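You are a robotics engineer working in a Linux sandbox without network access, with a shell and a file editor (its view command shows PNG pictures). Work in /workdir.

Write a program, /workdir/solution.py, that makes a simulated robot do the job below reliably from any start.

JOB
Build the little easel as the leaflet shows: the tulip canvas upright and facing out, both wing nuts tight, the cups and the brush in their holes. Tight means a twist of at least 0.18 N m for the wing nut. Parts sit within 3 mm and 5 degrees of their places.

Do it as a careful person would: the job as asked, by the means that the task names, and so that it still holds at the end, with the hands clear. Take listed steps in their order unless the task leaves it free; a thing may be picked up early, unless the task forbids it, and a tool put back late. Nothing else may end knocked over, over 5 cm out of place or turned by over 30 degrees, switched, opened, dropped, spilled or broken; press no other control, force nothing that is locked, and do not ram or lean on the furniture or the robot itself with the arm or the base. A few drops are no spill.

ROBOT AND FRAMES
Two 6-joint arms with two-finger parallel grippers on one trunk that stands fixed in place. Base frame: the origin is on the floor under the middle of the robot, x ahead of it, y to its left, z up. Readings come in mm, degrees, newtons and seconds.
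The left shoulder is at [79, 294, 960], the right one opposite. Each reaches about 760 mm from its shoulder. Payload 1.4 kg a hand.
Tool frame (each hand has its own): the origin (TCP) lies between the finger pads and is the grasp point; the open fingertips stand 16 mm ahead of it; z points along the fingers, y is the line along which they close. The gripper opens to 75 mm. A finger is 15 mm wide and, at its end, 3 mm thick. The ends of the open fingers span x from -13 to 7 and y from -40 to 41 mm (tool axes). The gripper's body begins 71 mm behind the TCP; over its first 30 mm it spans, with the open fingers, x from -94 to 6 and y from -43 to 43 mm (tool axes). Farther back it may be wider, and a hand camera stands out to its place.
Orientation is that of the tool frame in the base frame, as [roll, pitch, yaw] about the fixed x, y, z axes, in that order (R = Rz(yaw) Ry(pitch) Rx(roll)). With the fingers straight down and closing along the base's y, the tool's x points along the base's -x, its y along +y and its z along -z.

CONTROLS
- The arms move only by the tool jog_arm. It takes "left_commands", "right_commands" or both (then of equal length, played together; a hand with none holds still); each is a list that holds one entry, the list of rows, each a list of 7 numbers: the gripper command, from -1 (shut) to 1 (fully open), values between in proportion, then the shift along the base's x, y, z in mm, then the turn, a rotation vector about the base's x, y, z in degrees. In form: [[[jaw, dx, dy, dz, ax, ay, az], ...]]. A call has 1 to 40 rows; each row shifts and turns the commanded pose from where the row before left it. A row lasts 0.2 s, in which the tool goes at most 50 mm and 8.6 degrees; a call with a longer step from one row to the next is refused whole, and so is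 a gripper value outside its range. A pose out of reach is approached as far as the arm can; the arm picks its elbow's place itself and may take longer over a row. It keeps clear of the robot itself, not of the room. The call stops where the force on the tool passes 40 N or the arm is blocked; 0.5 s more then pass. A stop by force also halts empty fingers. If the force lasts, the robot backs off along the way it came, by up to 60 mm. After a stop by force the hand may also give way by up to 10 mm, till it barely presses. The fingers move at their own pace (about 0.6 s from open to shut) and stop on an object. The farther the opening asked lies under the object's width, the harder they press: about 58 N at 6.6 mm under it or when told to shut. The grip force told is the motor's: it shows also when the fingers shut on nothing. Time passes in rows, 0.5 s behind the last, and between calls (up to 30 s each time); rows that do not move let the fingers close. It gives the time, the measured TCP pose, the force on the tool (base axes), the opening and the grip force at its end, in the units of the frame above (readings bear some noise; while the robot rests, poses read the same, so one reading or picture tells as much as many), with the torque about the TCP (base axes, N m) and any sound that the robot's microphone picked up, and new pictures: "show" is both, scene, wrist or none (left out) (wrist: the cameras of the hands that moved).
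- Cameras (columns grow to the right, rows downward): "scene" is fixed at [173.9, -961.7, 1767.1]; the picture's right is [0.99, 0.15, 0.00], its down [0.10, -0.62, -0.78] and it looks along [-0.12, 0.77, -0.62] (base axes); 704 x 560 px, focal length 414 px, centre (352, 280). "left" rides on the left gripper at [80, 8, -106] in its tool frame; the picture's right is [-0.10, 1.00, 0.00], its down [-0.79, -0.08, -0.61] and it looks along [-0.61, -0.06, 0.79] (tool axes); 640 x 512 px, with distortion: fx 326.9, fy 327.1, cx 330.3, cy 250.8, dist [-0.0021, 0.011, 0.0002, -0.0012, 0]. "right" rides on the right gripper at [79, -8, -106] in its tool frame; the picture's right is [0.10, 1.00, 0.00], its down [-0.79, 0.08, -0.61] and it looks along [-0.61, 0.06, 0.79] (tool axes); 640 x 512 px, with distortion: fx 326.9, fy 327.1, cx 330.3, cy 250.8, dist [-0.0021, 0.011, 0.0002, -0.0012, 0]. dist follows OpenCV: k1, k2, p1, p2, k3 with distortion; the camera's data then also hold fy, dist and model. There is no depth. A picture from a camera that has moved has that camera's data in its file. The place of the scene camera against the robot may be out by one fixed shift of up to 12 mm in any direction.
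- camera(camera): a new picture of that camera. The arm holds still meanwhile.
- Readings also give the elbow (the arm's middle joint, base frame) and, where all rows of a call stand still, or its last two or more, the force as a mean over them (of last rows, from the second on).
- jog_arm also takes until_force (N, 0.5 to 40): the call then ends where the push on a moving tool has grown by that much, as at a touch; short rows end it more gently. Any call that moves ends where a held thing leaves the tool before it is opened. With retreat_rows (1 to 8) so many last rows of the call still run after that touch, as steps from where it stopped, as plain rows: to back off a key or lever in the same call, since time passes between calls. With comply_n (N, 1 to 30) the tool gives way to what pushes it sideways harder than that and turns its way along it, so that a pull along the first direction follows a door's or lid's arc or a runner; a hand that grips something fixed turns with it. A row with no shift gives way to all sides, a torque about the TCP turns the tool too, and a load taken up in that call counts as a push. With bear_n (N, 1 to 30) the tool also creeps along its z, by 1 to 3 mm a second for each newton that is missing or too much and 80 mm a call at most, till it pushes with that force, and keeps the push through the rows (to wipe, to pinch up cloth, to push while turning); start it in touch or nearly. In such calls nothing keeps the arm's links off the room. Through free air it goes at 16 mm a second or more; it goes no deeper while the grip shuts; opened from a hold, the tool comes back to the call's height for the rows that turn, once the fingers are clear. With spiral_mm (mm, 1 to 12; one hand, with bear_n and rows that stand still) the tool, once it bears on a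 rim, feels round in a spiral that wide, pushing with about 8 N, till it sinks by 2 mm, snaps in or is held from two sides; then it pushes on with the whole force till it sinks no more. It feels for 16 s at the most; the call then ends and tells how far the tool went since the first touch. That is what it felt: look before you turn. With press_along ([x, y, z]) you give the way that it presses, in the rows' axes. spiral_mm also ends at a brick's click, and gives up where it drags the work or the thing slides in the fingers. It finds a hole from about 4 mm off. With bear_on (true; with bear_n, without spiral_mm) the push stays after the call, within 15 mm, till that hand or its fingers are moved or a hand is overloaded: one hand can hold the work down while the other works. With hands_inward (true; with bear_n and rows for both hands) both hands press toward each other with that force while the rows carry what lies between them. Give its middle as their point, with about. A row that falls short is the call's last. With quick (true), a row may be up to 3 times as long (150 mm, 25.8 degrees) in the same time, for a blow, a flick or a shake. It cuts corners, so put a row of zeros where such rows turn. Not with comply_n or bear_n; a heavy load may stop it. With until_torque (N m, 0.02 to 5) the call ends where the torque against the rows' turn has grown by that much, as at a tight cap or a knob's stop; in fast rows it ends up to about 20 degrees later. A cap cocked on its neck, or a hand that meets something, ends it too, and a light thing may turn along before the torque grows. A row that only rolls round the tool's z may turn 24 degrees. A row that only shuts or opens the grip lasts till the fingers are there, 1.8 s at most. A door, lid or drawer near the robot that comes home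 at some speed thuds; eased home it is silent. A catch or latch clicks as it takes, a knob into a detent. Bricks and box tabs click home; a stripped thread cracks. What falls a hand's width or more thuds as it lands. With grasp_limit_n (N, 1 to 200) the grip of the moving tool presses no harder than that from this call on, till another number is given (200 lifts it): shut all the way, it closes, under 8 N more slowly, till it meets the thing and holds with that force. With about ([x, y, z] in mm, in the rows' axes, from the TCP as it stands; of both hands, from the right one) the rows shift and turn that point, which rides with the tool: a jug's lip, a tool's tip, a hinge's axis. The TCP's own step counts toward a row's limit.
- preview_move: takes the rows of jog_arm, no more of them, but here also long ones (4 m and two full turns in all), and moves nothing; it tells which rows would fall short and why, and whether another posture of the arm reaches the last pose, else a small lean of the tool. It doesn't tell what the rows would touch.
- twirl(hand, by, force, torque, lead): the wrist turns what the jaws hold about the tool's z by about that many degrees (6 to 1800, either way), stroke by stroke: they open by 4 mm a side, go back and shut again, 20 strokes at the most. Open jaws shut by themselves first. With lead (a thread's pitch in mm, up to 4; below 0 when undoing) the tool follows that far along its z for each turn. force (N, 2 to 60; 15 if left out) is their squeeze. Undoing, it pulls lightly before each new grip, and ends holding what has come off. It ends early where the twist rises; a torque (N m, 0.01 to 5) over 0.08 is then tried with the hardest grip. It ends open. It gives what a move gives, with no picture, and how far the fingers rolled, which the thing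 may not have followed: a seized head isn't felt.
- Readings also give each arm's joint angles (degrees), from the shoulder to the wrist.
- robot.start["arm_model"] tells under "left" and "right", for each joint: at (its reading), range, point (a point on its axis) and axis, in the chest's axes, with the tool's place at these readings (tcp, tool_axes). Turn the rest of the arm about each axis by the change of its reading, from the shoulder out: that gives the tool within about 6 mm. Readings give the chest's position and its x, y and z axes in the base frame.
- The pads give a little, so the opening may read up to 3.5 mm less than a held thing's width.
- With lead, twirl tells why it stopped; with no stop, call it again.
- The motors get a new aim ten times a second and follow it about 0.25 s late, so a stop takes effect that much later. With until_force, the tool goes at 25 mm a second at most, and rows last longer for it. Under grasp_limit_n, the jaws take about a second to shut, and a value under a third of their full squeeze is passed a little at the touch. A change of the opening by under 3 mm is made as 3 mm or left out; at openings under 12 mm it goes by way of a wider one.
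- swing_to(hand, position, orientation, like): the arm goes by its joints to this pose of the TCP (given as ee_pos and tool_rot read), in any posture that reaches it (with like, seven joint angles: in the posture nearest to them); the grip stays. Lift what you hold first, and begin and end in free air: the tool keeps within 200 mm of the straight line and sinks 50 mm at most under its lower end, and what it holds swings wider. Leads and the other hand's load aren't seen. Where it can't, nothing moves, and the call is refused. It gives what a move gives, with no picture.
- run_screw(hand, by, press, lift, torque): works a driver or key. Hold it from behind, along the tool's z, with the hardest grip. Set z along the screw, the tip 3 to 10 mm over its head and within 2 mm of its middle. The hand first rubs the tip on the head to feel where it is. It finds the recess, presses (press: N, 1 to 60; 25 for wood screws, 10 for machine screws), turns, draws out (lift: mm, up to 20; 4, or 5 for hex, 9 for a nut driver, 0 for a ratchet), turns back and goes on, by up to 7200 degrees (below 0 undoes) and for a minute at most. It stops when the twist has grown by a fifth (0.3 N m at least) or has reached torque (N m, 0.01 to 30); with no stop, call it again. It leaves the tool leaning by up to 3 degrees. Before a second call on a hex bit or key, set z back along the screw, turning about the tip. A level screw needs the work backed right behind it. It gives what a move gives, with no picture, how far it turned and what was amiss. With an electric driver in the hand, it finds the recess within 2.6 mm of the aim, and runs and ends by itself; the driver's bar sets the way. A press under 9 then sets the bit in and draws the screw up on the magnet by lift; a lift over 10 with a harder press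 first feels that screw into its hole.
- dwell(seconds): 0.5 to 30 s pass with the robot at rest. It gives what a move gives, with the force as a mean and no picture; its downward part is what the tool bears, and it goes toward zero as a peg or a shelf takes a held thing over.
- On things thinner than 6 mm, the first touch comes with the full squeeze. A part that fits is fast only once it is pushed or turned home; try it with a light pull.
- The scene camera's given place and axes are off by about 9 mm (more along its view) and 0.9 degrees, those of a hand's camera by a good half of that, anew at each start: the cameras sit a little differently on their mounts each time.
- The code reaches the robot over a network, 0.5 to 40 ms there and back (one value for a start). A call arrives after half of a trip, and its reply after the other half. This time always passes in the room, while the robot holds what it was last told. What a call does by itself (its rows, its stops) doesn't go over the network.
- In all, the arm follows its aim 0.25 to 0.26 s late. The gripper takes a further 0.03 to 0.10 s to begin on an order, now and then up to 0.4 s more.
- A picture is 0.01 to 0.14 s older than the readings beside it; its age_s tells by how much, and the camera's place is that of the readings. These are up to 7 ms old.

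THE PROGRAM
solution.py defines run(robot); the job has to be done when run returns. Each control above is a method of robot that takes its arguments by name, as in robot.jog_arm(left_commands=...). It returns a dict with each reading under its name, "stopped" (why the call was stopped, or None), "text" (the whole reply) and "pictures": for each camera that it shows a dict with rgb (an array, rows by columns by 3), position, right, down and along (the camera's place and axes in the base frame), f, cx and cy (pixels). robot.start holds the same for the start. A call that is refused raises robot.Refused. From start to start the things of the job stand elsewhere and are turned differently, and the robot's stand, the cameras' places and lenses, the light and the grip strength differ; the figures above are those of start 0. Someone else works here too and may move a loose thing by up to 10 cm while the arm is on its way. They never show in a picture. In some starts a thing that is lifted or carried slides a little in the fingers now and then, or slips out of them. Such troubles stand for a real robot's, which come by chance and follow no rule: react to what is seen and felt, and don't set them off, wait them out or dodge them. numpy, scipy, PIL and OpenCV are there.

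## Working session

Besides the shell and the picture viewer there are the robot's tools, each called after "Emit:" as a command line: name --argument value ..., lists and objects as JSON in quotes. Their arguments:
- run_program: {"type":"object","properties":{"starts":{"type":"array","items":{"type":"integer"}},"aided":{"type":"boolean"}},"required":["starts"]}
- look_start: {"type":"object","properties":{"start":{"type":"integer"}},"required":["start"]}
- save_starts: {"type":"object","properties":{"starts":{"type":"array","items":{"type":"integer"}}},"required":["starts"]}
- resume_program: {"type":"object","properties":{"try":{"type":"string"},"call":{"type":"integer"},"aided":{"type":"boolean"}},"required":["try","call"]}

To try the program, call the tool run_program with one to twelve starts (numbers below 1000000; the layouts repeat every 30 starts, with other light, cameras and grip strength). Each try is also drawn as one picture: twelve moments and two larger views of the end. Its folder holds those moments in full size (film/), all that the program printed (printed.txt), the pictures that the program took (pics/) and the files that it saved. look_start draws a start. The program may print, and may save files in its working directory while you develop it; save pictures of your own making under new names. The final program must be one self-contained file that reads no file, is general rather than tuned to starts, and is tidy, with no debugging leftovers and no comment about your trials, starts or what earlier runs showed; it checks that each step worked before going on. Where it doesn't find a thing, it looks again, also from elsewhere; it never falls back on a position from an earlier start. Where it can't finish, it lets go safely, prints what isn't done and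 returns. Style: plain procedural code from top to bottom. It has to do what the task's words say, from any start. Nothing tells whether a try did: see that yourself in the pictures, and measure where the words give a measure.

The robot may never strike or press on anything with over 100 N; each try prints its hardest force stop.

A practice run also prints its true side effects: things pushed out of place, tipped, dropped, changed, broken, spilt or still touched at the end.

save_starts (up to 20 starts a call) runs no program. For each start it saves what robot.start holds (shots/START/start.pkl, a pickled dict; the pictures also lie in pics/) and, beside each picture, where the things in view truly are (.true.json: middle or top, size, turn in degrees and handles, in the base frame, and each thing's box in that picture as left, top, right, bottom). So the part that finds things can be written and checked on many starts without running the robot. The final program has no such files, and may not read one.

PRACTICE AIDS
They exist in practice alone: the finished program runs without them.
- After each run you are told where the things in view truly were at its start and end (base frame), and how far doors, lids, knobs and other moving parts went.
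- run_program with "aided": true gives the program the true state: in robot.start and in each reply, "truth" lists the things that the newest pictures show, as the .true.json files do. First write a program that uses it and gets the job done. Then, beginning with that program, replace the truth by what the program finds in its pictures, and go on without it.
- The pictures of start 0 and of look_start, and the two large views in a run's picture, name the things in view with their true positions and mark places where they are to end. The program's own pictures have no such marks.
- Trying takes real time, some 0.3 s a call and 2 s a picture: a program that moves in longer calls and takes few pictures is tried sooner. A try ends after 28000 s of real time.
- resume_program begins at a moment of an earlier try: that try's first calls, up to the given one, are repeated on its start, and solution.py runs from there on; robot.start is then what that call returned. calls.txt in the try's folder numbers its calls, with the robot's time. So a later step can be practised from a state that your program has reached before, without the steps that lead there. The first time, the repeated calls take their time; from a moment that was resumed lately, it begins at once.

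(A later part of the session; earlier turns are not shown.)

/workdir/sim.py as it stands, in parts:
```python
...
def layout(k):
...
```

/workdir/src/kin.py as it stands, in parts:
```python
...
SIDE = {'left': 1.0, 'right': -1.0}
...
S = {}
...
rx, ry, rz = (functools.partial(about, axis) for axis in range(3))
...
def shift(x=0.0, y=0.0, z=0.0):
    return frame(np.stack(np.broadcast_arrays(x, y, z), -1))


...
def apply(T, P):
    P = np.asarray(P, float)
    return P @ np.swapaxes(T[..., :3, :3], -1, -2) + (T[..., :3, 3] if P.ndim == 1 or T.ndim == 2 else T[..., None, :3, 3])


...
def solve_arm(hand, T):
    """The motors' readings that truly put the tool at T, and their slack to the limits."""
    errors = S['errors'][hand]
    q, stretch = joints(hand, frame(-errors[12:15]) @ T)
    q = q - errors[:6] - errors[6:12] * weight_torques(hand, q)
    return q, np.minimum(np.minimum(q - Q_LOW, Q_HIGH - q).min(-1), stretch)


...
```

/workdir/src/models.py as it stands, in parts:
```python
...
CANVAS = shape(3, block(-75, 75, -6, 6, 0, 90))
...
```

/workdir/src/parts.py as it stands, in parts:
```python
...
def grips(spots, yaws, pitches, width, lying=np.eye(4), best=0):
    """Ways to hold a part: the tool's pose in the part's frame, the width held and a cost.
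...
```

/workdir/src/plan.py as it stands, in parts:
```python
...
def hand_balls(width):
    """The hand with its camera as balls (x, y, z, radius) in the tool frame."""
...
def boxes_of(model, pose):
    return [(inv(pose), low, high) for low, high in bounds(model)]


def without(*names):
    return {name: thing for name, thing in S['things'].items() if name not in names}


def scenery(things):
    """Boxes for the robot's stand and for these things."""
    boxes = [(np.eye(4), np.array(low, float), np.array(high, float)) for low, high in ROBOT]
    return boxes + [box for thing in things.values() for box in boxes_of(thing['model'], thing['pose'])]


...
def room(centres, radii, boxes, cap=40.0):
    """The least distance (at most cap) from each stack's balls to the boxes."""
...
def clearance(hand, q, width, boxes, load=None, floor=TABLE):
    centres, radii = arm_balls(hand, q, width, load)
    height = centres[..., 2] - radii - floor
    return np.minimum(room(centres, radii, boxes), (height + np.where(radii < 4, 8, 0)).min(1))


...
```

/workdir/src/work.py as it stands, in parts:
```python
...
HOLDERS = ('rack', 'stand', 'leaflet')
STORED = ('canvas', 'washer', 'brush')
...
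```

```bash
cd /workdir && cat > tmp/s5.py <<'EOF'
exec(open('sim.py').read().split("if __name__")[0])
G=grips([(x,0,z,0) for x in range(-60,61,15) for z in (68,)],(0,180),range(-40,71,5),12)
P=np.array([g['pose'] for g in G]); info=[(x,y,p) for x in range(-60,61,15) for y in (0,180) for p in range(-40,71,5)]
balls=np.vstack([hand_balls(28),[87,0,-115,24]]); ok=room(apply(P,balls[:,:3]),balls[:,3],boxes_of(CANVAS,np.eye(4)))>2
for k in (0,25,29,18,26):
    layout(k); C=S['things']['canvas']['pose']; b=scenery({n:t for n,t in without('canvas').items() if t['kind'] in HOLDERS+STORED})
    for th in (0,3,6,9,12,16):
        Ct=C@shift(z=6.5)@rx(th)@shift(z=-6.5); out=[]
        for h in SIDE:
            T=np.array([Ct@shift(z=l) for l in (0,22)])[:,None]@P
            q,sl=solve_arm(h,T); sl=sl.min(0); fr=clearance(h,q.reshape(-1,6),40,b).reshape(2,-1).min(0)
            sl=np.where(ok&(fr>2),sl,-99); i=sl.argmax(); out.append('%s %.1f %s'%(h[0],sl[i],info[i]))
        print(k,C[:2,3],th,out)
EOF
python tmp/s5.py
```

```text
0 [575. 260.] 0 ['l 3.4 (60, 180, -30)', 'r -14.3 (60, 180, 70)']
0 [575. 260.] 3 ['l 11.1 (60, 180, -25)', 'r -9.9 (60, 180, 70)']
0 [575. 260.] 6 ['l 19.2 (60, 0, 40)', 'r -5.9 (60, 180, 70)']
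0 [575. 260.] 9 ['l 27.8 (60, 0, 40)', 'r -2.0 (60, 180, 70)']
0 [575. 260.] 12 ['l 34.9 (60, 0, 25)', 'r 1.9 (60, 180, 70)']
0 [575. 260.] 16 ['l 41.3 (60, 0, 10)', 'r 6.9 (60, 180, 70)']
25 [575. 210.] 0 ['l 5.5 (45, 0, 60)', 'r -2.1 (60, 180, 70)']
25 [575. 210.] 3 ['l 13.3 (45, 0, 55)', 'r 2.5 (60, 180, 70)']
25 [575. 210.] 6 ['l 21.3 (45, 0, 50)', 'r 6.8 (60, 180, 70)']
25 [575. 210.] 9 ['l 29.4 (45, 0, 50)', 'r 11.0 (60, 180, 70)']
25 [575. 210.] 12 ['l 37.1 (60, 0, 40)', 'r 15.2 (60, 180, 70)']
25 [575. 210.] 16 ['l 42.7 (60, 0, 25)', 'r 20.6 (60, 180, 70)']
29 [575. 360.] 0 ['l 4.5 (-60, 0, -30)', 'r -43.4 (60, 180, 70)']
29 [575. 360.] 3 ['l 12.1 (-60, 0, -30)', 'r -39.6 (60, 180, 70)']
29 [575. 360.] 6 ['l 19.8 (-60, 180, 40)', 'r -36.1 (60, 180, 70)']
29 [575. 360.] 9 ['l 28.4 (-60, 180, 40)', 'r -32.6 (60, 180, 70)']
29 [575. 360.] 12 ['l 35.7 (-60, 180, 35)', 'r -29.1 (60, 180, 70)']
29 [575. 360.] 16 ['l 41.6 (-60, 180, 15)', 'r -24.7 (60, 180, 70)']
18 [625. 210.] 0 ['l -19.2 (45, 0, 60)', 'r -24.8 (60, 180, 70)']
18 [625. 210.] 3 ['l -11.4 (45, 0, 55)', 'r -19.9 (60, 180, 70)']
18 [625. 210.] 6 ['l -3.4 (45, 0, 50)', 'r -15.5 (60, 180, 70)']
18 [625. 210.] 9 ['l 4.8 (45, 0, 50)', 'r -11.2 (60, 180, 70)']
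18 [625. 210.] 12 ['l 12.9 (45, 0, 45)', 'r -6.9 (60, 180, 70)']
18 [625. 210.] 16 ['l 23.4 (45, 0, 40)', 'r -1.3 (60, 180, 70)']
26 [625. 110.] 0 ['l -8.3 (30, 0, 70)', 'r -9.3 (60, 180, 70)']
26 [625. 110.] 3 ['l -1.5 (30, 0, 70)', 'r -3.5 (60, 180, 70)']
26 [625. 110.] 6 ['l 5.0 (30, 0, 70)', 'r 1.5 (60, 180, 70)']
26 [625. 110.] 9 ['l 11.1 (30, 0, 70)', 'r 6.5 (60, 180, 70)']
26 [625. 110.] 12 ['l 17.1 (30, 0, 70)', 'r 11.4 (60, 180, 70)']
26 [625. 110.] 16 ['l 24.9 (45, 0, 65)', 'r 17.8 (60, 180, 70)']
```

```bash
cd /workdir && ls && wc -l src/*.py && cat build.sh
```

```text
build.sh
dev.py
fake.py
jc.py
lg.sh
lint.py
pics
runs
sf.py
shots
sim.py
solution.py
src
src_bak1
src_old
start0
tmp
tools_m.py
zoom.py
   222 src/ctl.py
    28 src/dev0.py
    29 src/dev1.py
    65 src/dev2.py
    42 src/devlog.py
   241 src/find.py
   291 src/job.py
   184 src/kin.py
    61 src/models.py
    53 src/parts.py
   116 src/plan.py
    20 src/t1.py
    59 src/t2.py
    24 src/t3.py
    16 src/t4.py
     7 src/t5.py
    33 src/t6.py
    53 src/t7.py
   265 src/vis.py
   766 src/work.py
  2575 total
#!/bin/bash
cd /workdir/src; cat kin.py vis.py models.py parts.py devlog.py ctl.py plan.py work.py "$@" > ../solution.py
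cd ..; python lint.py
```

```bash
cd /workdir && cat src/kin.py src/models.py src/parts.py
```

```text
import contextlib
import functools
import itertools

import cv2
import numpy as np
from scipy.spatial import ConvexHull
from scipy.spatial.transform import Rotation

GAMMA = 2.2
TABLE = 740.0
UP = np.array([0.0, 0.0, 1.0])
DOWN = np.diag([-1.0, 1.0, -1.0])
SIDE = {'left': 1.0, 'right': -1.0}
OTHER = {'left': 'right', 'right': 'left'}
Q_LOW = np.array([-148.0, -88.0, 2.0, -88.0, 2.0, -118.0])
Q_HIGH = np.array([173.0, 118.0, 175.0, 88.0, 178.0, 118.0])
STIFFNESS = np.array([1.4, 1.4, 1.4, 0.175, 0.175, 0.175])
WRIST = np.array([-44.0, 0.0, -166.3])
S = {}


# ---------------------------------------------------------------- rigid motions (mm, degrees; all take stacks)

def unit(v):
    v = np.asarray(v, float)
    return v / (np.linalg.norm(v, axis=-1, keepdims=True) + 1e-12)


def norm(v):
    return np.linalg.norm(v, axis=-1)


def rot(v):
    return Rotation.from_rotvec(np.array(v, float), degrees=True).as_matrix()


def rotvec(R):
    return Rotation.from_matrix(np.array(R)).as_rotvec(degrees=True)


def about(axis, angle):
    a = np.radians(angle)
    i, j = (axis + 1) % 3, (axis + 2) % 3
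    T = np.zeros(np.shape(a) + (4, 4))
    T[..., axis, axis] = T[..., 3, 3] = 1
    T[..., i, i] = T[..., j, j] = np.cos(a)
    T[..., j, i] = np.sin(a)
    T[..., i, j] = -np.sin(a)
    return T


rx, ry, rz = (functools.partial(about, axis) for axis in range(3))


def frame(p=(0, 0, 0), R=np.eye(3)):
    T = np.zeros(np.broadcast_shapes(np.shape(p)[:-1], np.shape(R)[:-2]) + (4, 4))
    T[..., :3, :3], T[..., :3, 3], T[..., 3, 3] = R, p, 1
    return T


def shift(x=0.0, y=0.0, z=0.0):
    return frame(np.stack(np.broadcast_arrays(x, y, z), -1))


def inv(T):
    R = np.swapaxes(T[..., :3, :3], -1, -2)
    return frame(-(R @ T[..., :3, 3:])[..., 0], R)


def apply(T, P):
    P = np.asarray(P, float)
    return P @ np.swapaxes(T[..., :3, :3], -1, -2) + (T[..., :3, 3] if P.ndim == 1 or T.ndim == 2 else T[..., None, :3, 3])


def twist(x):
    return frame(x[..., :3], rot(x[..., 3:]))


def untwist(T):
    return np.concatenate([T[..., :3, 3], rotvec(T[..., :3, :3])], -1)


def adjoint(T):
    """Turns a small shift and turn in the frame T into one in the frame that T is given in."""
    R = T[:3, :3]
    return np.block([[R, np.radians(np.cross(T[:3, 3], R.T).T)], [np.zeros((3, 3)), R]])


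def gap(A, B):
    """The shift and the turn, both in the outer frame's axes, that take A to B."""
    return np.concatenate([B[..., :3, 3] - A[..., :3, 3], rotvec(B[..., :3, :3] @ np.swapaxes(A[..., :3, :3], -1, -2))], -1)


def between(A, B, count):
    d = gap(A, B) * np.arange(1, count + 1)[:, None] / count
    return frame(A[:3, 3] + d[:, :3], rot(d[:, 3:]) @ A[:3, :3])


def yaw_of(T):
    return np.degrees(np.arctan2(T[..., 1, 0], T[..., 0, 0]))


def wrap(angle, period=360.0):
    return (angle + period / 2) % period - period / 2


# ---------------------------------------------------------------- the arms

def chain(hand, q):
    """The frames of the six joints and of the tool."""
    s = SIDE[hand]
    links = [shift(60, 300 * s, 960) @ rz(-s * q[..., 0])]
    for step in (shift(20) @ ry(q[..., 1]), shift(z=264) @ ry(q[..., 2] - 90), shift(245, 0, 60) @ ry(q[..., 3] - 90),
                 shift(z=-74) @ rx(s * (q[..., 4] - 90)), rz(s * q[..., 5]), frame([-44, 0, -166.3], DOWN)):
        links.append(links[-1] @ step)
    return links


def forward(hand, q):
    return chain(hand, q)[-1]


def joints(hand, T):
    """The joint angles for a tool pose, and how far (degrees) they stay inside their limits."""
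    s = SIDE[hand]
    w = apply(T, WRIST) - [60, 300 * s, 960]
    head = np.degrees(np.arctan2(w[..., 1], w[..., 0]))
    M = (rz(-head) @ T)[..., :3, :3] @ DOWN
    pitch = np.arctan2(M[..., 0, 2], M[..., 2, 2])
    side = np.degrees(np.arcsin(np.clip(-M[..., 1, 2], -1, 1)))
    roll = np.degrees(np.arctan2(M[..., 1, 0], M[..., 1, 1]))
    r = np.hypot(w[..., 0], w[..., 1]) - 20 + 74 * np.sin(pitch)
    z = w[..., 2] + 74 * np.cos(pitch)
    d, fore = np.hypot(r, z), np.hypot(245, 60)
    bend = np.arccos(np.clip((d * d - 264 ** 2 - fore ** 2) / (2 * 264 * fore), -1, 1))
    q2 = np.degrees(np.arctan2(r, z) - np.arctan2(fore * np.sin(bend), 264 + fore * np.cos(bend)))
    q3 = np.degrees(bend + np.arctan2(60, 245))
    q = np.stack([-s * head, q2, q3, np.degrees(pitch) + 180 - q2 - q3, 90 + s * side, s * roll], -1)
    return q, (512 - d) * 0.5


def joint_axes(hand, links):
    s = SIDE[hand]
    picks = ((2, -s), (1, 1), (1, 1), (1, 1), (0, s), (2, s))
    return np.stack([sign * link[..., :3, k] for link, (k, sign) in zip(links, picks)], -2)


def weight_torques(hand, q):
    """The torques (N m) that the arm's own weight puts on its joints."""
    links = chain(hand, q)
    at = np.stack([link[..., :3, 3] for link in links[:6]], -2)
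    masses = [((at[..., j, :] + at[..., j + 1, :]) / 2, kg, j) for j, kg in ((1, 1.4), (2, 1.0), (3, 0.45))]
    moment = 0
    for centre, kg, last in masses + [(apply(links[6], [-40, 0, -100]), 0.9, 5)]:
        moment = moment + np.cross(centre[..., None, :] - at, -0.00981 * kg * UP) * (np.arange(6) <= last)[:, None]
    return (joint_axes(hand, links) * moment).sum(-1)


# An arm's errors: 6 joint offsets, 6 joint compliances, the shoulder's shift and the camera's shift and turn.
ARM_USUAL = np.array([0] * 6 + [0, 0.02, 0.08, 0.45, 0.45, 0] + [0] * 9)
ARM_SPREAD = np.array([0.5, 0.8, 0.8, 2, 1.5, 3] + [1e-3, 0.02, 0.08, 0.2, 0.3, 1e-3] + [6, 3, 3] + [0.4, 0.4, 0.7, 0.2, 0.2, 0.15])


def true_joints(hand, q):
    errors = S['errors'][hand]
    return q + errors[:6] + errors[6:12] * weight_torques(hand, q + errors[:6])


def true_pose(hand, q):
    """Where the tool truly is when the motors read q."""
    return frame(S['errors'][hand][12:15]) @ forward(hand, true_joints(hand, q))


def solve_arm(hand, T):
    """The motors' readings that truly put the tool at T, and their slack to the limits."""
    errors = S['errors'][hand]
    q, stretch = joints(hand, frame(-errors[12:15]) @ T)
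    q = q - errors[:6] - errors[6:12] * weight_torques(hand, q)
    return q, np.minimum(np.minimum(q - Q_LOW, Q_HIGH - q).min(-1), stretch)


def camera_pose(hand, q):
    return true_pose(hand, q) @ S['mount'][hand] @ twist(S['errors'][hand][15:])


def mount(hand):
    """The hand camera's nominal pose in the tool frame."""
    s = SIDE[hand]
    along, right = unit([-0.6096, -0.0598 * s, 0.7905]), unit([-0.0977 * s, 0.9952, 0])
    right = unit(right - along * (right @ along))
    return frame([80, 8 * s, -106], np.array([right, np.cross(along, right), along]).T)


def finger_edges(hand, opening):
    """The fingers' outline as the hand's own camera sees it."""
    both = [[(5.4, 3.14, 14), (5.4, 7.55, -11), (5.6, 22.75, -48)], [(5.5, 0.3, 15.3), (6, 2.7, 15.3)],
            [(1.5, 0, 15.3), (-5, 0, 16.15), (-13.7, 0, 7), (-19.9, 0.1, 0), (-30.1, 0.85, -11), (-39.9, 1.5, -22)]]
    one = [[(-39.9, 1.5, -22), (-51.4, 2.2, -35)], [(3.5, 24.93, -61.6), (-14.5, 24.8, -61.7)]]
    other = [[(3.55, 24.8, -54), (3.3, 24.95, -70)], [(5, -29, -62.85), (5, -8, -62.85)]]
    return shape(2.5, *[outline((np.array(line) + [0, opening / 2, 0]) * [1, s * SIDE[hand], 1], False)
                        for s, lines in ((-1, both + one), (1, both + other)) for line in lines])


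@functools.lru_cache(200)
def gripper(opening):
    """The hand as convex bodies in the tool frame."""
    levels = [(16, -5, 3), (-11, -30, 7.6), (-35, -51.5, 17.5), (-48, -66, 23), (-62, -94, 25), (-76, -94, 25)]
    solids = []
    for s in (-1, 1):
        for pair in zip(levels, levels[1:]):
            solids.append(solid([(x, s * (opening / 2 + y), z) for z, back, thick in pair for x in (back, 5.6) for y in (0, thick)]))
    solids += block(-94, 6, -44, 44, -100, -62.5)['solids'] + block(-90, -12, -32, 32, -200, -100)['solids']
    return {'solids': solids}


@functools.lru_cache(200)
def bulky(opening, hand):
    """The hand with its camera and wrist, as it hides things from the other camera."""
    y = 8 * SIDE[hand]
    extra = block(68, 108, y - 18, y + 18, -138, -92)['solids'] + block(-12, 70, y - 14, y + 14, -136, -108)['solids']
    return {'solids': gripper(opening)['solids'] + extra + block(-130, 0, -45, 45, -290, -135)['solids'], 'margin': 1.2}


POSTS = (-55.0, 55.0)
BASE = shape(4, block(-125, 125, -80, 80, -23, 0), *[window(x - 6.25, x + 6.25, 28.75, 41.25, 0) for x in POSTS],
             ring((-45, -50, 0), 17.5), ring((45, -50, 0), 17.5), ring((103, -48, 0), 5.55))
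UPRIGHT = shape(2, block(-5.7, 5.7, -5.8, 5.8, -18, 0), block(-7.7, 7.7, -23.7, 23.7, 0.2, 7.6), block(-7.8, 7.8, -7.8, 7.8, 0.2, 159.9),
                rod((0, 0, 160), (0, 0, 183), 2.7, ()), ring((0, -7.85, 22), 3.7, (0, 1, 0)), ring((0, 7.85, 22), 3.7, (0, 1, 0)))
PEG = shape(1.2, block(-6.8, 6.8, -21.9, 0, -6.8, 6.8), rod((0, 0, 0), (0, 20, 0), 2.8, (1,)))
LEDGE = shape(3, block(-94.9, 94.9, -12, 15.1, 0.3, 25.8), block(-94.9, 94.9, -35.6, -25.4, 0.3, 25.8),
              {'solids': block(-94.9, 94.9, -35, 15, 0.3, 13)['solids']}, window(-94.9, 94.9, -25.4, -12, 13),
              *[window(x - 8.55, x + 8.55, -8.55, 8.55, 25.8) for x in POSTS])
CLAMP = shape(3, block(-71.9, 71.9, -42.6, 13.5, 0.3, 11.8), *[window(x - 8.7, x + 8.7, -8.7, 8.7, 11.8) for x in POSTS])
CROSSBAR = shape(3, block(-71.9, 71.9, -10.9, 10.9, 0.5, 11.8), *[ring((x, 0, 11.8), 3.64) for x in POSTS])
WING = np.array([(7, 2), (13, 5), (15, 13), (14, 15.7), (11, 16.5), (8, 14), (7, 10)])
NUT = shape(1, rod((0, 0, 0), (0, 0, 9.5), 6.9), ring((0, 0, 9.5), 3.14),
            *[prism([(s * x, -1.75, z) for x, z in WING], (0, 3.5, 0)) for s in (-1, 1)])
WASHER = shape(1, rod((0, 0, 0), (0, 0, 2), 10), ring((0, 0, 2), 3.4))
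CUP = shape(2, rod((0, 0, 0), (0, 0, 42), 16.5), ring((0, 0, 42), 14.5))
BRUSH = shape(2, rod((0, 0, 0), (0, 0, 82), 4.8), {'solids': rod((0, 0, 82), (0, 0, 130), 4.5)['solids']})
CANVAS = shape(3, block(-75, 75, -6, 6, 0, 90))
STAND = shape(3, block(-50, 50, -21, -7, 0, 18), block(-50, 50, 7, 21, 0, 18), {'solids': block(-72, 72, -12, 12, 0, 5)['solids']})
RACK = shape(2, block(-22, 22, -20, 20, 0, 30), block(-22, 22, -120, -20, 0, 8), block(-18, 18, -60.3, -49.7, 8, 16),
             block(-18, 18, -105.3, -94.7, 8, 16), {'solids': block(-12, 12, -142, 42, 0, 6)['solids']})
LEAFLET = shape(8, outline([(-210, 0, 1), (210, 0, 1), (210, 167, 265), (-210, 167, 265)]),
                *[{'solids': [solid([(x, y, z) for x in (-210, 210) for z in (low, low + 33) for y in (0.63 * z + 1, 193)])]}
                  for low in range(0, 264, 33)])


def grips(spots, yaws, pitches, width, lying=np.eye(4), best=0):
    """Ways to hold a part: the tool's pose in the part's frame, the width held and a cost.

    A spot is (x, y, height of the lowest fingertip corner, cost); with a pitch over 0 the hand leans to its camera's side.
    """
    found = []
    for (x, y, z, cost), yaw, pitch in itertools.product(spots, yaws, pitches):
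        p = np.radians(pitch)
        z = z + 6 * np.cos(p) + max(7 * np.sin(p), -3.5 * np.sin(p))
        pose = inv(lying) @ shift(x, y, z) @ rz(yaw) @ ry(-pitch) @ frame(R=DOWN) @ inv(PAD)
        found.append({'pose': pose, 'width': width, 'cost': cost + ((pitch - best) / 45) ** 2})
    return found


def spins(turn, step, about_point=(0, 0, 0)):
    return frame(about_point) @ turn(np.arange(0, 360, step)) @ inv(frame(about_point))


PAD = shift(-1.5, 0, 10)
PITCHES = (-32, -24, -16, -8, 0, 10, 20, 30, 38, 45, 51)
LYING = shift(z=7.8) @ ry(90)
ONLY = np.eye(4)[None]

# For each kind of part: its model, how it rests on the table, the turns that leave it the same, and the ways to hold it.
KINDS = {
    'base': dict(model=BASE, colour='wood', levels=(5, 24), weight=1.5, middle=(0, -50, -5), rest=shift(z=26), same=ONLY,
                 grips=grips([(0, -50, -10, 0)], (90, -90), PITCHES[1:], 58.5, best=15)),
    'upright': dict(model=UPRIGHT, colour='wood', levels=(3, 12), weight=0.33, middle=(0, 0, 70), rest=LYING, same=spins(rz, 180),
                    grips=grips([(z, 0, 2.5, abs(z - 70) / 80) for z in (45, 70, 95)], (0, 180), PITCHES + (42, 48), 15.6, LYING)),
    'peg': dict(model=PEG, colour='dark', levels=(4, 10), weight=0.03, middle=(0, -9, 0), rest=shift(z=7), same=spins(ry, 90),
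                grips=grips([(0, -13, -4.8, 0)], (90, -90), PITCHES + (48,), 13.8)),
    'ledge': dict(model=LEDGE, colour='wood', levels=(3, 24), weight=1.3, middle=(0, -10, 12), rest=shift(), same=ONLY,
                  grips=grips([(x, -10.3, 9, abs(x) / 60) for x in (-78, -72, -35, 0, 35, 72, 78)], (0, 180), PITCHES + (48,), 50.8)),
    'canvas': dict(model=CANVAS, colour='paper', levels=(40, 75, 88), weight=0.6, middle=(0, 0, 45), rest=shift(), same=ONLY,
                   grips=grips([(x, 0, 68, abs(x) / 40) for x in (-30, -20, -10, 0, 10, 20, 30)], (0, 180), PITCHES, 12)),
    'clamp': dict(model=CLAMP, colour='dark', levels=(2, 10), weight=0.62, middle=(0, -15, 6), rest=shift(), same=ONLY,
                  grips=grips([(x, -14.6, 2.5, abs(x) / 30) for x in (-25, -12, 0, 12, 25)], (0, 180), PITCHES, 56)),
    'crossbar': dict(model=CROSSBAR, colour='wood', levels=(2, 10), weight=0.25, middle=(0, 0, 6), rest=shift(), same=spins(rz, 180),
                     grips=grips([(x, 0, 2.5, abs(x) / 30) for x in (-25, -12, 0, 12, 25)], (0,), PITCHES, 22)),
    'washer': dict(model=WASHER, colour='steel', levels=(1,), weight=0.04, middle=(0, 0, 1), rest=shift(), same=spins(rz, 10), grips=grips([(0, 0, -2.5, 0)], (0,), PITCHES[2:-2], 20, best=8)),
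    'nut': dict(model=NUT, colour='brass', levels=(4, 9), weight=0.15, middle=(0, 0, 7), rest=shift(), same=spins(rz, 180), grips=grips([(0, 0, 2.5, 0)], (0,), PITCHES, 13.8, best=25)),
    'cup': dict(model=CUP, colour='blue', levels=(5, 38), weight=0.15, force=12, middle=(0, 0, 20), rest=shift(), same=spins(rz, 15), grips=grips([(0, 0, 25, 0)], (0,), PITCHES, 33, best=15)),
    'brush': dict(model=BRUSH, colour='red', levels=(4,), weight=0.06, middle=(0, 0, 65), rest=shift(z=4.8) @ ry(90), same=spins(rz, 15), grips=grips([(0, 0, 55, 0)], (0,), PITCHES, 9.6, best=30)),
    'rack': dict(model=RACK, colour='wood', levels=(1, 7), rest=shift()),
    'stand': dict(model=joined((STAND, np.eye(4)), (CANVAS, shift(z=5))), sign=block(-50, 50, -21, -7, 0, 18), colour='wood',
                  levels=(3, 15), rest=shift()),
    'leaflet': dict(model=LEAFLET, colour='paper', levels=(0,), rest=shift()),
}
```

```bash
cd /workdir && cat src/vis.py src/devlog.py
```

```text
def solid(points):
    """A convex body: its corners and its bounding planes."""
    points = np.asarray(points, float)
    hull = ConvexHull(points)
    return {'corners': points[hull.vertices], 'planes': np.unique(hull.equations.round(4), axis=0)}


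def outline(corners, closed=True):
    corners = np.asarray(corners, float)
    count = len(corners) if closed else len(corners) - 1
    return {'lines': [(corners[i], corners[(i + 1) % len(corners)]) for i in range(count)]}


def window(x0, x1, y0, y1, z):
    return outline([(x0, y0, z), (x1, y0, z), (x1, y1, z), (x0, y1, z)])


def block(x0, x1, y0, y1, z0, z1):
    posts = [(np.array([x, y, z0], float), np.array([x, y, z1], float)) for x in (x0, x1) for y in (y0, y1)]
    return {'solids': [solid([p for post in posts for p in post])],
            'lines': window(x0, x1, y0, y1, z0)['lines'] + window(x0, x1, y0, y1, z1)['lines'] + posts}


def prism(corners, offset):
    """A flat convex outline pulled out by offset."""
    near, far = np.asarray(corners, float), np.asarray(corners, float) + offset
    return {'solids': [solid(np.vstack([near, far]))], 'lines': outline(near)['lines'] + outline(far)['lines']}


def circle(centre, axis, radius, count):
    u = unit(np.cross(axis, [0.6, 0.8, 0] if abs(axis[2]) > 0.5 else [0, 0, 1]))
    v = np.cross(unit(axis), u)
    a = np.arange(count)[:, None] * 2 * np.pi / count
    return np.asarray(centre, float) + radius * (np.cos(a) * u + np.sin(a) * v), np.cos(a) * v - np.sin(a) * u


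def ring(centre, radius, axis=(0, 0, 1)):
    return {'rings': [(centre, axis, radius)]}


def rod(a, b, radius, ends=(0, 1)):
    a, b = np.asarray(a, float), np.asarray(b, float)
    axis = unit(b - a)
    return {'solids': [solid(np.vstack([circle(c, axis, radius, 14)[0] for c in (a, b)]))],
            'rings': [((a, b)[i], axis, radius) for i in ends], 'rods': [(a, b, radius)]}


def shape(step, *pieces):
    """Joins pieces into a model and samples its edges every step mm."""
    model = {key: [x for piece in pieces for x in piece.get(key, [])] for key in ('solids', 'lines', 'rings', 'rods')}
    points, tangents, ids = [], [], []
    for a, b in model['lines']:
        length = np.linalg.norm(b - a)
        margin = min(1.5, 0.3 * length)
        t = np.linspace(margin, length - margin, int(np.clip(length / step, 4, 30)))[:, None]
        points.append(a + t * unit(b - a))
        tangents.append(unit(b - a) + 0 * t)
    for centre, axis, radius in model['rings']:
        p, t = circle(centre, axis, radius, int(np.clip(6.3 * radius / step, 16, 48)))
        points.append(p)
        tangents.append(t)
    model['ids'] = np.concatenate([np.full(len(p), i) for i, p in enumerate(points)])
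    model.update(points=np.vstack(points), tangents=np.vstack(tangents), step=step)
    return model


def joined(*members):
    """One model made of (model, pose) pairs."""
    return {'points': np.vstack([apply(T, model['points']) for model, T in members]),
            'tangents': np.vstack([model['tangents'] @ T[:3, :3].T for model, T in members]),
            'ids': np.concatenate([model['ids'] + 100 * k for k, (model, T) in enumerate(members)]), 'step': 2,
            'solids': [solid(apply(T, body['corners'])) for model, T in members for body in model['solids']],
            'rods': [(apply(T, a), apply(T, b), radius) for model, T in members for a, b, radius in model['rods']]}


def hidden(points, eye, solids, margin):
    """Which points a solid (grown by margin) hides from the eye; all in the solids' frame."""
    out = np.zeros(len(points), bool)
    for body in solids:
        n, d = body['planes'][:, :3], body['planes'][:, 3] - margin
        start = eye @ n.T + d
        rate = (points - eye) @ n.T
        rate[np.abs(rate) < 1e-9] = 1e-9
        t = -start / rate
        enter = np.where(rate < 0, t, 0).max(1)
        leave = np.where(rate > 0, t, 1).min(1)
        out |= np.maximum(enter, 0) < np.minimum(leave, 1)
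    return out


def project(view, P):
    x, y = P[..., 0] / np.maximum(P[..., 2], 1), P[..., 1] / np.maximum(P[..., 2], 1)
    k1, k2, p1, p2, k3 = view['dist']
    r2 = np.minimum(x * x + y * y, 3)
    g = 1 + r2 * (k1 + r2 * (k2 + r2 * k3))
    return np.stack([view['cx'] + view['fx'] * (x * g + 2 * p1 * x * y + p2 * (r2 + 2 * x * x)),
                     view['cy'] + view['fy'] * (y * g + 2 * p2 * x * y + p1 * (r2 + 2 * y * y))], -1)


def sample(image, uv):
    flat = uv.reshape(-1, 2).astype(np.float32)
    size = len(flat)
    flat = np.vstack([flat, np.zeros((-size % 1000, 2), np.float32)]).reshape(-1, 1000, 2)
    out = cv2.remap(image, flat, None, cv2.INTER_LINEAR, borderMode=cv2.BORDER_REPLICATE)
    return out.reshape(-1, *image.shape[2:])[:size].reshape(*uv.shape[:-1], *image.shape[2:])


def make_view(picture):
    rgb = np.asarray(picture['rgb'], np.float32)
    smooth = cv2.GaussianBlur(rgb, (0, 0), 0.7)
    light = (smooth / 255) ** GAMMA
    level = cv2.GaussianBlur(light.mean(2), (0, 0), 2.5)[..., None] + 0.16 ** GAMMA
    gx = cv2.Scharr(light, -1, 1, 0) / 32 / level / GAMMA
    gy = cv2.Scharr(light, -1, 0, 1) / 32 / level / GAMMA
    return {'rgb': smooth, 'gx': gx, 'gy': gy, 'fx': picture['f'], 'fy': picture.get('fy', picture['f']),
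            'cx': picture['cx'], 'cy': picture['cy'], 'dist': picture.get('dist', np.zeros(5)),
            'blocked': np.zeros(rgb.shape[:2], np.uint8)}


def contour(view, model, C, others=()):
    """The model's visible edge points and tangents (model frame) for its pose C in the camera's frame."""
    eye = inv(C)[:3, 3]
    points, tangents, ids = [model['points']], [model['tangents']], [model['ids']]
    for k, (a, b, radius) in enumerate(model['rods']):
        axis, length = unit(b - a), np.linalg.norm(b - a)
        away = (eye - a) - axis * ((eye - a) @ axis)
        c = min(radius / (np.linalg.norm(away) + 1e-9), 1)
        t = np.linspace(1, length - 1, int(np.clip(length / model['step'], 5, 30)))[:, None]
        for sign in (-1, 1):
            points.append(a + t * axis + radius * (c * unit(away) + sign * np.sqrt(1 - c * c) * np.cross(axis, unit(away))))
            tangents.append(axis + 0 * t)
            ids.append(np.full(len(t), 1000 + 2 * k + (sign > 0)))
    points, tangents, ids = np.vstack(points), np.vstack(tangents), np.concatenate(ids)
    P = apply(C, points)
    uv = project(view, P)
    height, width = view['blocked'].shape
    keep = (P[:, 2] > 20) & (uv > 4).all(1) & (uv < [width - 5, height - 5]).all(1)
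    keep &= np.linalg.norm(np.cross(tangents, unit(points - eye)), axis=1) > 0.2
    keep[keep] = ~hidden(points[keep], eye, model['solids'], -0.15)
    for other, D in others:
        back = inv(D)
        keep[keep] = ~hidden(apply(back, P[keep]), back[:3, 3], other['solids'], other.get('margin', -0.15))
    keep[keep] = view['blocked'][uv[keep, 1].astype(int), uv[keep, 0].astype(int)] == 0
    return points[keep], tangents[keep], ids[keep]


def image_edges(view, C, points, tangents):
    uv = project(view, apply(C, points))
    along = unit(project(view, apply(C, points + 0.2 * tangents)) - uv)
    return uv, np.stack([-along[:, 1], along[:, 0]], 1)


def strength(view, uv, normal):
    gx, gy = sample(view['gx'], uv), sample(view['gy'], uv)
    nx, ny = normal[..., :1], normal[..., 1:]
    across = np.sqrt(((gx * nx + gy * ny) ** 2).mean(-1))
    along = np.sqrt(((gy * nx - gx * ny) ** 2).mean(-1))
    return across, along


def find_edges(view, uv, normal, reach):
    """For each point the offsets (px) and weights of the picture's edges along its normal."""
    s = np.arange(-reach - 1, reach + 1.01, 1.0)
    across, along = strength(view, uv[:, None] + s[:, None] * normal[:, None], normal[:, None])
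    a, b, c = across[:, :-2], across[:, 1:-1], across[:, 2:]
    peak = (b > a) & (b >= c) & (b > 1.5 * along[:, 1:-1])
    offsets = s[1:-1] + np.clip(0.5 * (a - c) / np.minimum(a - 2 * b + c, -1e-9), -0.5, 0.5)
    return offsets, peak * np.clip((b - 0.012) / 0.07, 0, 1)


def slope(view, C, points, normal):
    """How the points' offsets along their normals change with a shift (mm) and turn (deg) in the model's frame."""
    P = apply(C, points)
    gx, gy = view['fx'] * normal[:, 0] / P[:, 2], view['fy'] * normal[:, 1] / P[:, 2]
    g = np.stack([gx, gy, -(gx * P[:, 0] + gy * P[:, 1]) / P[:, 2]], 1) @ C[:3, :3]
    return np.hstack([g, np.radians(np.cross(points, g))])


def best_shift(view, model, C, reach, others=()):
    """Moves the model across the picture by up to reach px to where its edges find most support."""
    points, tangents, _ = contour(view, model, C, others)
    if len(points) < 8:
        return C
    pick = slice(None, None, max(1, len(points) // 150))
    uv, normal = image_edges(view, C, points[pick], tangents[pick])
    s = np.arange(-reach, reach + 0.1, 1.5)
    shifts = np.stack(np.meshgrid(s, s), -1).reshape(-1, 2)
    across, along = strength(view, uv + shifts[:, None], normal)
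    score = np.clip(across - along, 0, 0.1).mean(1) * (1 - 0.15 * (shifts ** 2).sum(1) / reach ** 2)
    du, dv = shifts[score.argmax()]
    middle = apply(C, points.mean(0))
    goal = middle + np.array([du / view['fx'], dv / view['fy'], 0]) * middle[2]
    axis = np.cross(unit(middle), unit(goal))
    return frame(R=rot(np.degrees(axis))) @ C


def fit(view, model, C, spread, others=(), widths=(4, 2.5, 1.5, 1, 0.8), prior=None):
    """Fits the model's pose in the camera's frame to the picture's edges; spread is the prior's (mm, deg)."""
    prior = C if prior is None else prior
    hold = np.diag(1 / np.square(spread)) if np.ndim(spread) == 1 else spread
    result = {'C': C, 'support': 0.0, 'count': 0, 'info': np.zeros((6, 6))}
    for width in widths:
        points, tangents, ids = contour(view, model, C, others)
        if len(points) < 8:
            return result
        uv, normal = image_edges(view, C, points, tangents)
        offsets, weights = find_edges(view, uv, normal, int(2.5 * width + 1))
        J = slope(view, C, points, normal)
        away = untwist(inv(prior) @ C)
        x = np.zeros(6)
        for _ in range(4):
            w = weights * np.exp(-0.5 * ((offsets - (J @ x)[:, None]) / width) ** 2)
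            total = w.sum(1)
            goal = (w * offsets).sum(1) / (total + 1e-9)
            trust = total / (total + 0.3)
            info = (J * trust[:, None]).T @ J / 2.0
            x = np.linalg.solve(info + hold, J.T @ (trust * goal) / 2.0 - hold @ away)
        C = C @ twist(x)
    near = (np.minimum(2 * weights, 1) * (np.abs(offsets - (J @ x)[:, None]) < 1.3)).max(1)
    return {'C': C, 'support': near.mean(), 'count': len(points), 'info': info,
            'ids': ids, 'miss': goal - J @ x, 'trust': trust, 'J': J, 'points': points}


def cover(view, model, C, grow=0, mask=None):
    """The picture's pixels that the model's bodies cover."""
    mask = np.zeros(view['blocked'].shape, np.uint8) if mask is None else mask
    own = np.zeros_like(mask)
    for body in model['solids']:
        P = apply(C, body['corners'])
        if P[:, 2].min() > 5:
            uv = np.clip(project(view, P), -2000, 2500)
            cv2.fillConvexPoly(own, cv2.convexHull(np.round(uv * 4).astype(np.int32)), 1, shift=2)
    if grow:
        kernel = cv2.getStructuringElement(cv2.MORPH_ELLIPSE, (2 * abs(grow) + 1,) * 2)
        own = cv2.dilate(own, kernel) if grow > 0 else cv2.erode(own, kernel)
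    return mask | own


def fit_views(items, C, spread, widths=(3, 2, 1.5, 1, 0.8)):
    """Fits one pose to several (view, model) pairs."""
    prior, hold = C, np.diag(1 / np.square(spread))
    for width in widths:
        results = [fit(view, model, C, spread, widths=(width,)) for view, model in items]
        info = sum(r['info'] for r in results)
        pull = sum((r['info'] + hold) @ untwist(inv(C) @ r['C']) for r in results)
        C = C @ twist(np.linalg.solve(info + hold, pull - hold @ untwist(inv(prior) @ C)))
    return C, np.mean([r['support'] for r in results])


def find_mount(hand, views):
    """Where the hand's camera truly sits, from the fingers' outline at several openings."""
    C = inv(mount(hand))
    across, deep = np.arange(-11, 11.1, 1.0), np.arange(-21, 21.1, 1.5)
    shifts = np.stack(np.meshgrid(across, across, deep), -1).reshape(-1, 3)
    items = [(view, finger_edges(hand, view['opening'])) for view in views]
    score = 0
    for view, model in items:
        points, tangents = model['points'][::4], model['tangents'][::4]
        normal = image_edges(view, C, points, tangents)[1]
        a, b = strength(view, project(view, apply(C, points) + shifts[:, None]), normal)
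        score = score + np.clip(a - b, 0, 0.15).mean(1)
    C, support = fit_views(items, frame(shifts[score.argmax()]) @ C, [3, 3, 3, 0.5, 0.5, 0.5])
    return inv(C), support
import pickle, time, os
np.set_printoptions(precision=2,suppress=True,linewidth=220)
D={'n':0,'v':0,'log':None,'calls':[],'t0':time.process_time()}
def log(*a):
    if D['log'] is None: D['log']=open('log.txt','w')
    print(f"[{D['n']}]",*[round(float(x),2) if isinstance(x,(float,np.floating)) else x for x in a],file=D['log']); D['log'].flush()
def log_call(hand,part,options):
    D['n']+=1; r=S['now']
    with open('calls.pk','ab') as f: pickle.dump(dict(n=D['n'],hand=hand,aims=part[[0,-2,-1]],rows=len(part)-1,options=options,jaw=S['jaw'][hand],now={k:v for k,v in r.items() if k!='pictures'}),f)
    if r['stopped'] or 'reach' in r['text']: log('!!',hand,r['stopped'],[l for l in r['text'].split('\n') if 'reach' in l])
def log_view(view,reply):
    D['n']+=1; view['n']=D['n']
    d={k:v for k,v in view.items() if k not in ('rgb','gx','gy','blocked')}; d['mount']=S['mount'][view['hand']]; d['truth']=D['truth']=reply.get('truth')
    with open('views.pk','ab') as f: pickle.dump(d,f)
def truth(name,hand=None):
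    r=S['robot'].camera(camera=hand or 'scene'); D['n']+=1
    return [t for t in r.get('truth',[]) if t['name']==name]
def log_fit(view,name,model,result,others,delta):
    log('  fit',name,'n',result['count'],'sup',result['support'],delta)
    pts=contour(view,model,result['C'],others)[0]
    with open('fits.pk','ab') as f: pickle.dump(dict(n=view['n'],name=name,uv=project(view,apply(result['C'],pts)),C=result['C'],support=result['support']),f)
def checkpoint(**extra):
    with open('state_%d.pk'%D['n'],'wb') as f: pickle.dump(({k:v for k,v in S.items() if k not in('robot','now','views')},{k:v for k,v in S['now'].items() if k!='pictures'},extra),f)
def restore(robot,path):
    s,now,extra=pickle.load(open(path,'rb')); S.clear(); S['pressing']=None; S.update(s); S['robot']=robot; S['now']=now; D['n']=int(path.split('_')[-1][:-3]); return extra
def log_truth(name=None):
    kinds={'base':'base','upright':'upright','peg':'peg','ledge':'canvas ledge','canvas':'tulip','clamp':'clamp','crossbar':'crossbar','washer':'washer','nut':'nut','cup':'cup','brush':'brush'}
    tr=D.get('truth') or []; b=[t for t in tr if t['name']=='easel base']
    if b: D['base']=shift(*b[0]['centre'])@shift(z=13)@rz(b[0]['yaw'])
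    if 'base' not in D: return
    for t in tr:
        if name is None or kinds[name.split()[0]] in t['name']:
            p=apply(inv(D['base']),t['centre'])
            if abs(p[0])<130 and abs(p[1])<85: log('  TRUTH',t['name'],p,'yaw',wrap(t['yaw']-yaw_of(D['base'])),'tilt',t['tilt'],t['foot_top_z'])
def restore_at(robot,run,n):
    import glob
    d=glob.glob('/workdir/runs/'+run+'*')[0]; k=max(k for k in [int(f.split('_')[-1][:-3]) for f in glob.glob(d+'/state_*.pk')] if k<=n); extra=restore(robot,d+'/state_%d.pk'%k); D['n']=n
    with open(d+'/calls.pk','rb') as f:
        while f.peek(1):
            c=pickle.load(f)
            if k<c['n']<=n: S['now']=c['now']; h=c['hand']; S['aim'][h]=c['aims'][-1]; S['jaw'][h]=c['jaw']; S['goal'][h]=tool(h)
    return extra
```

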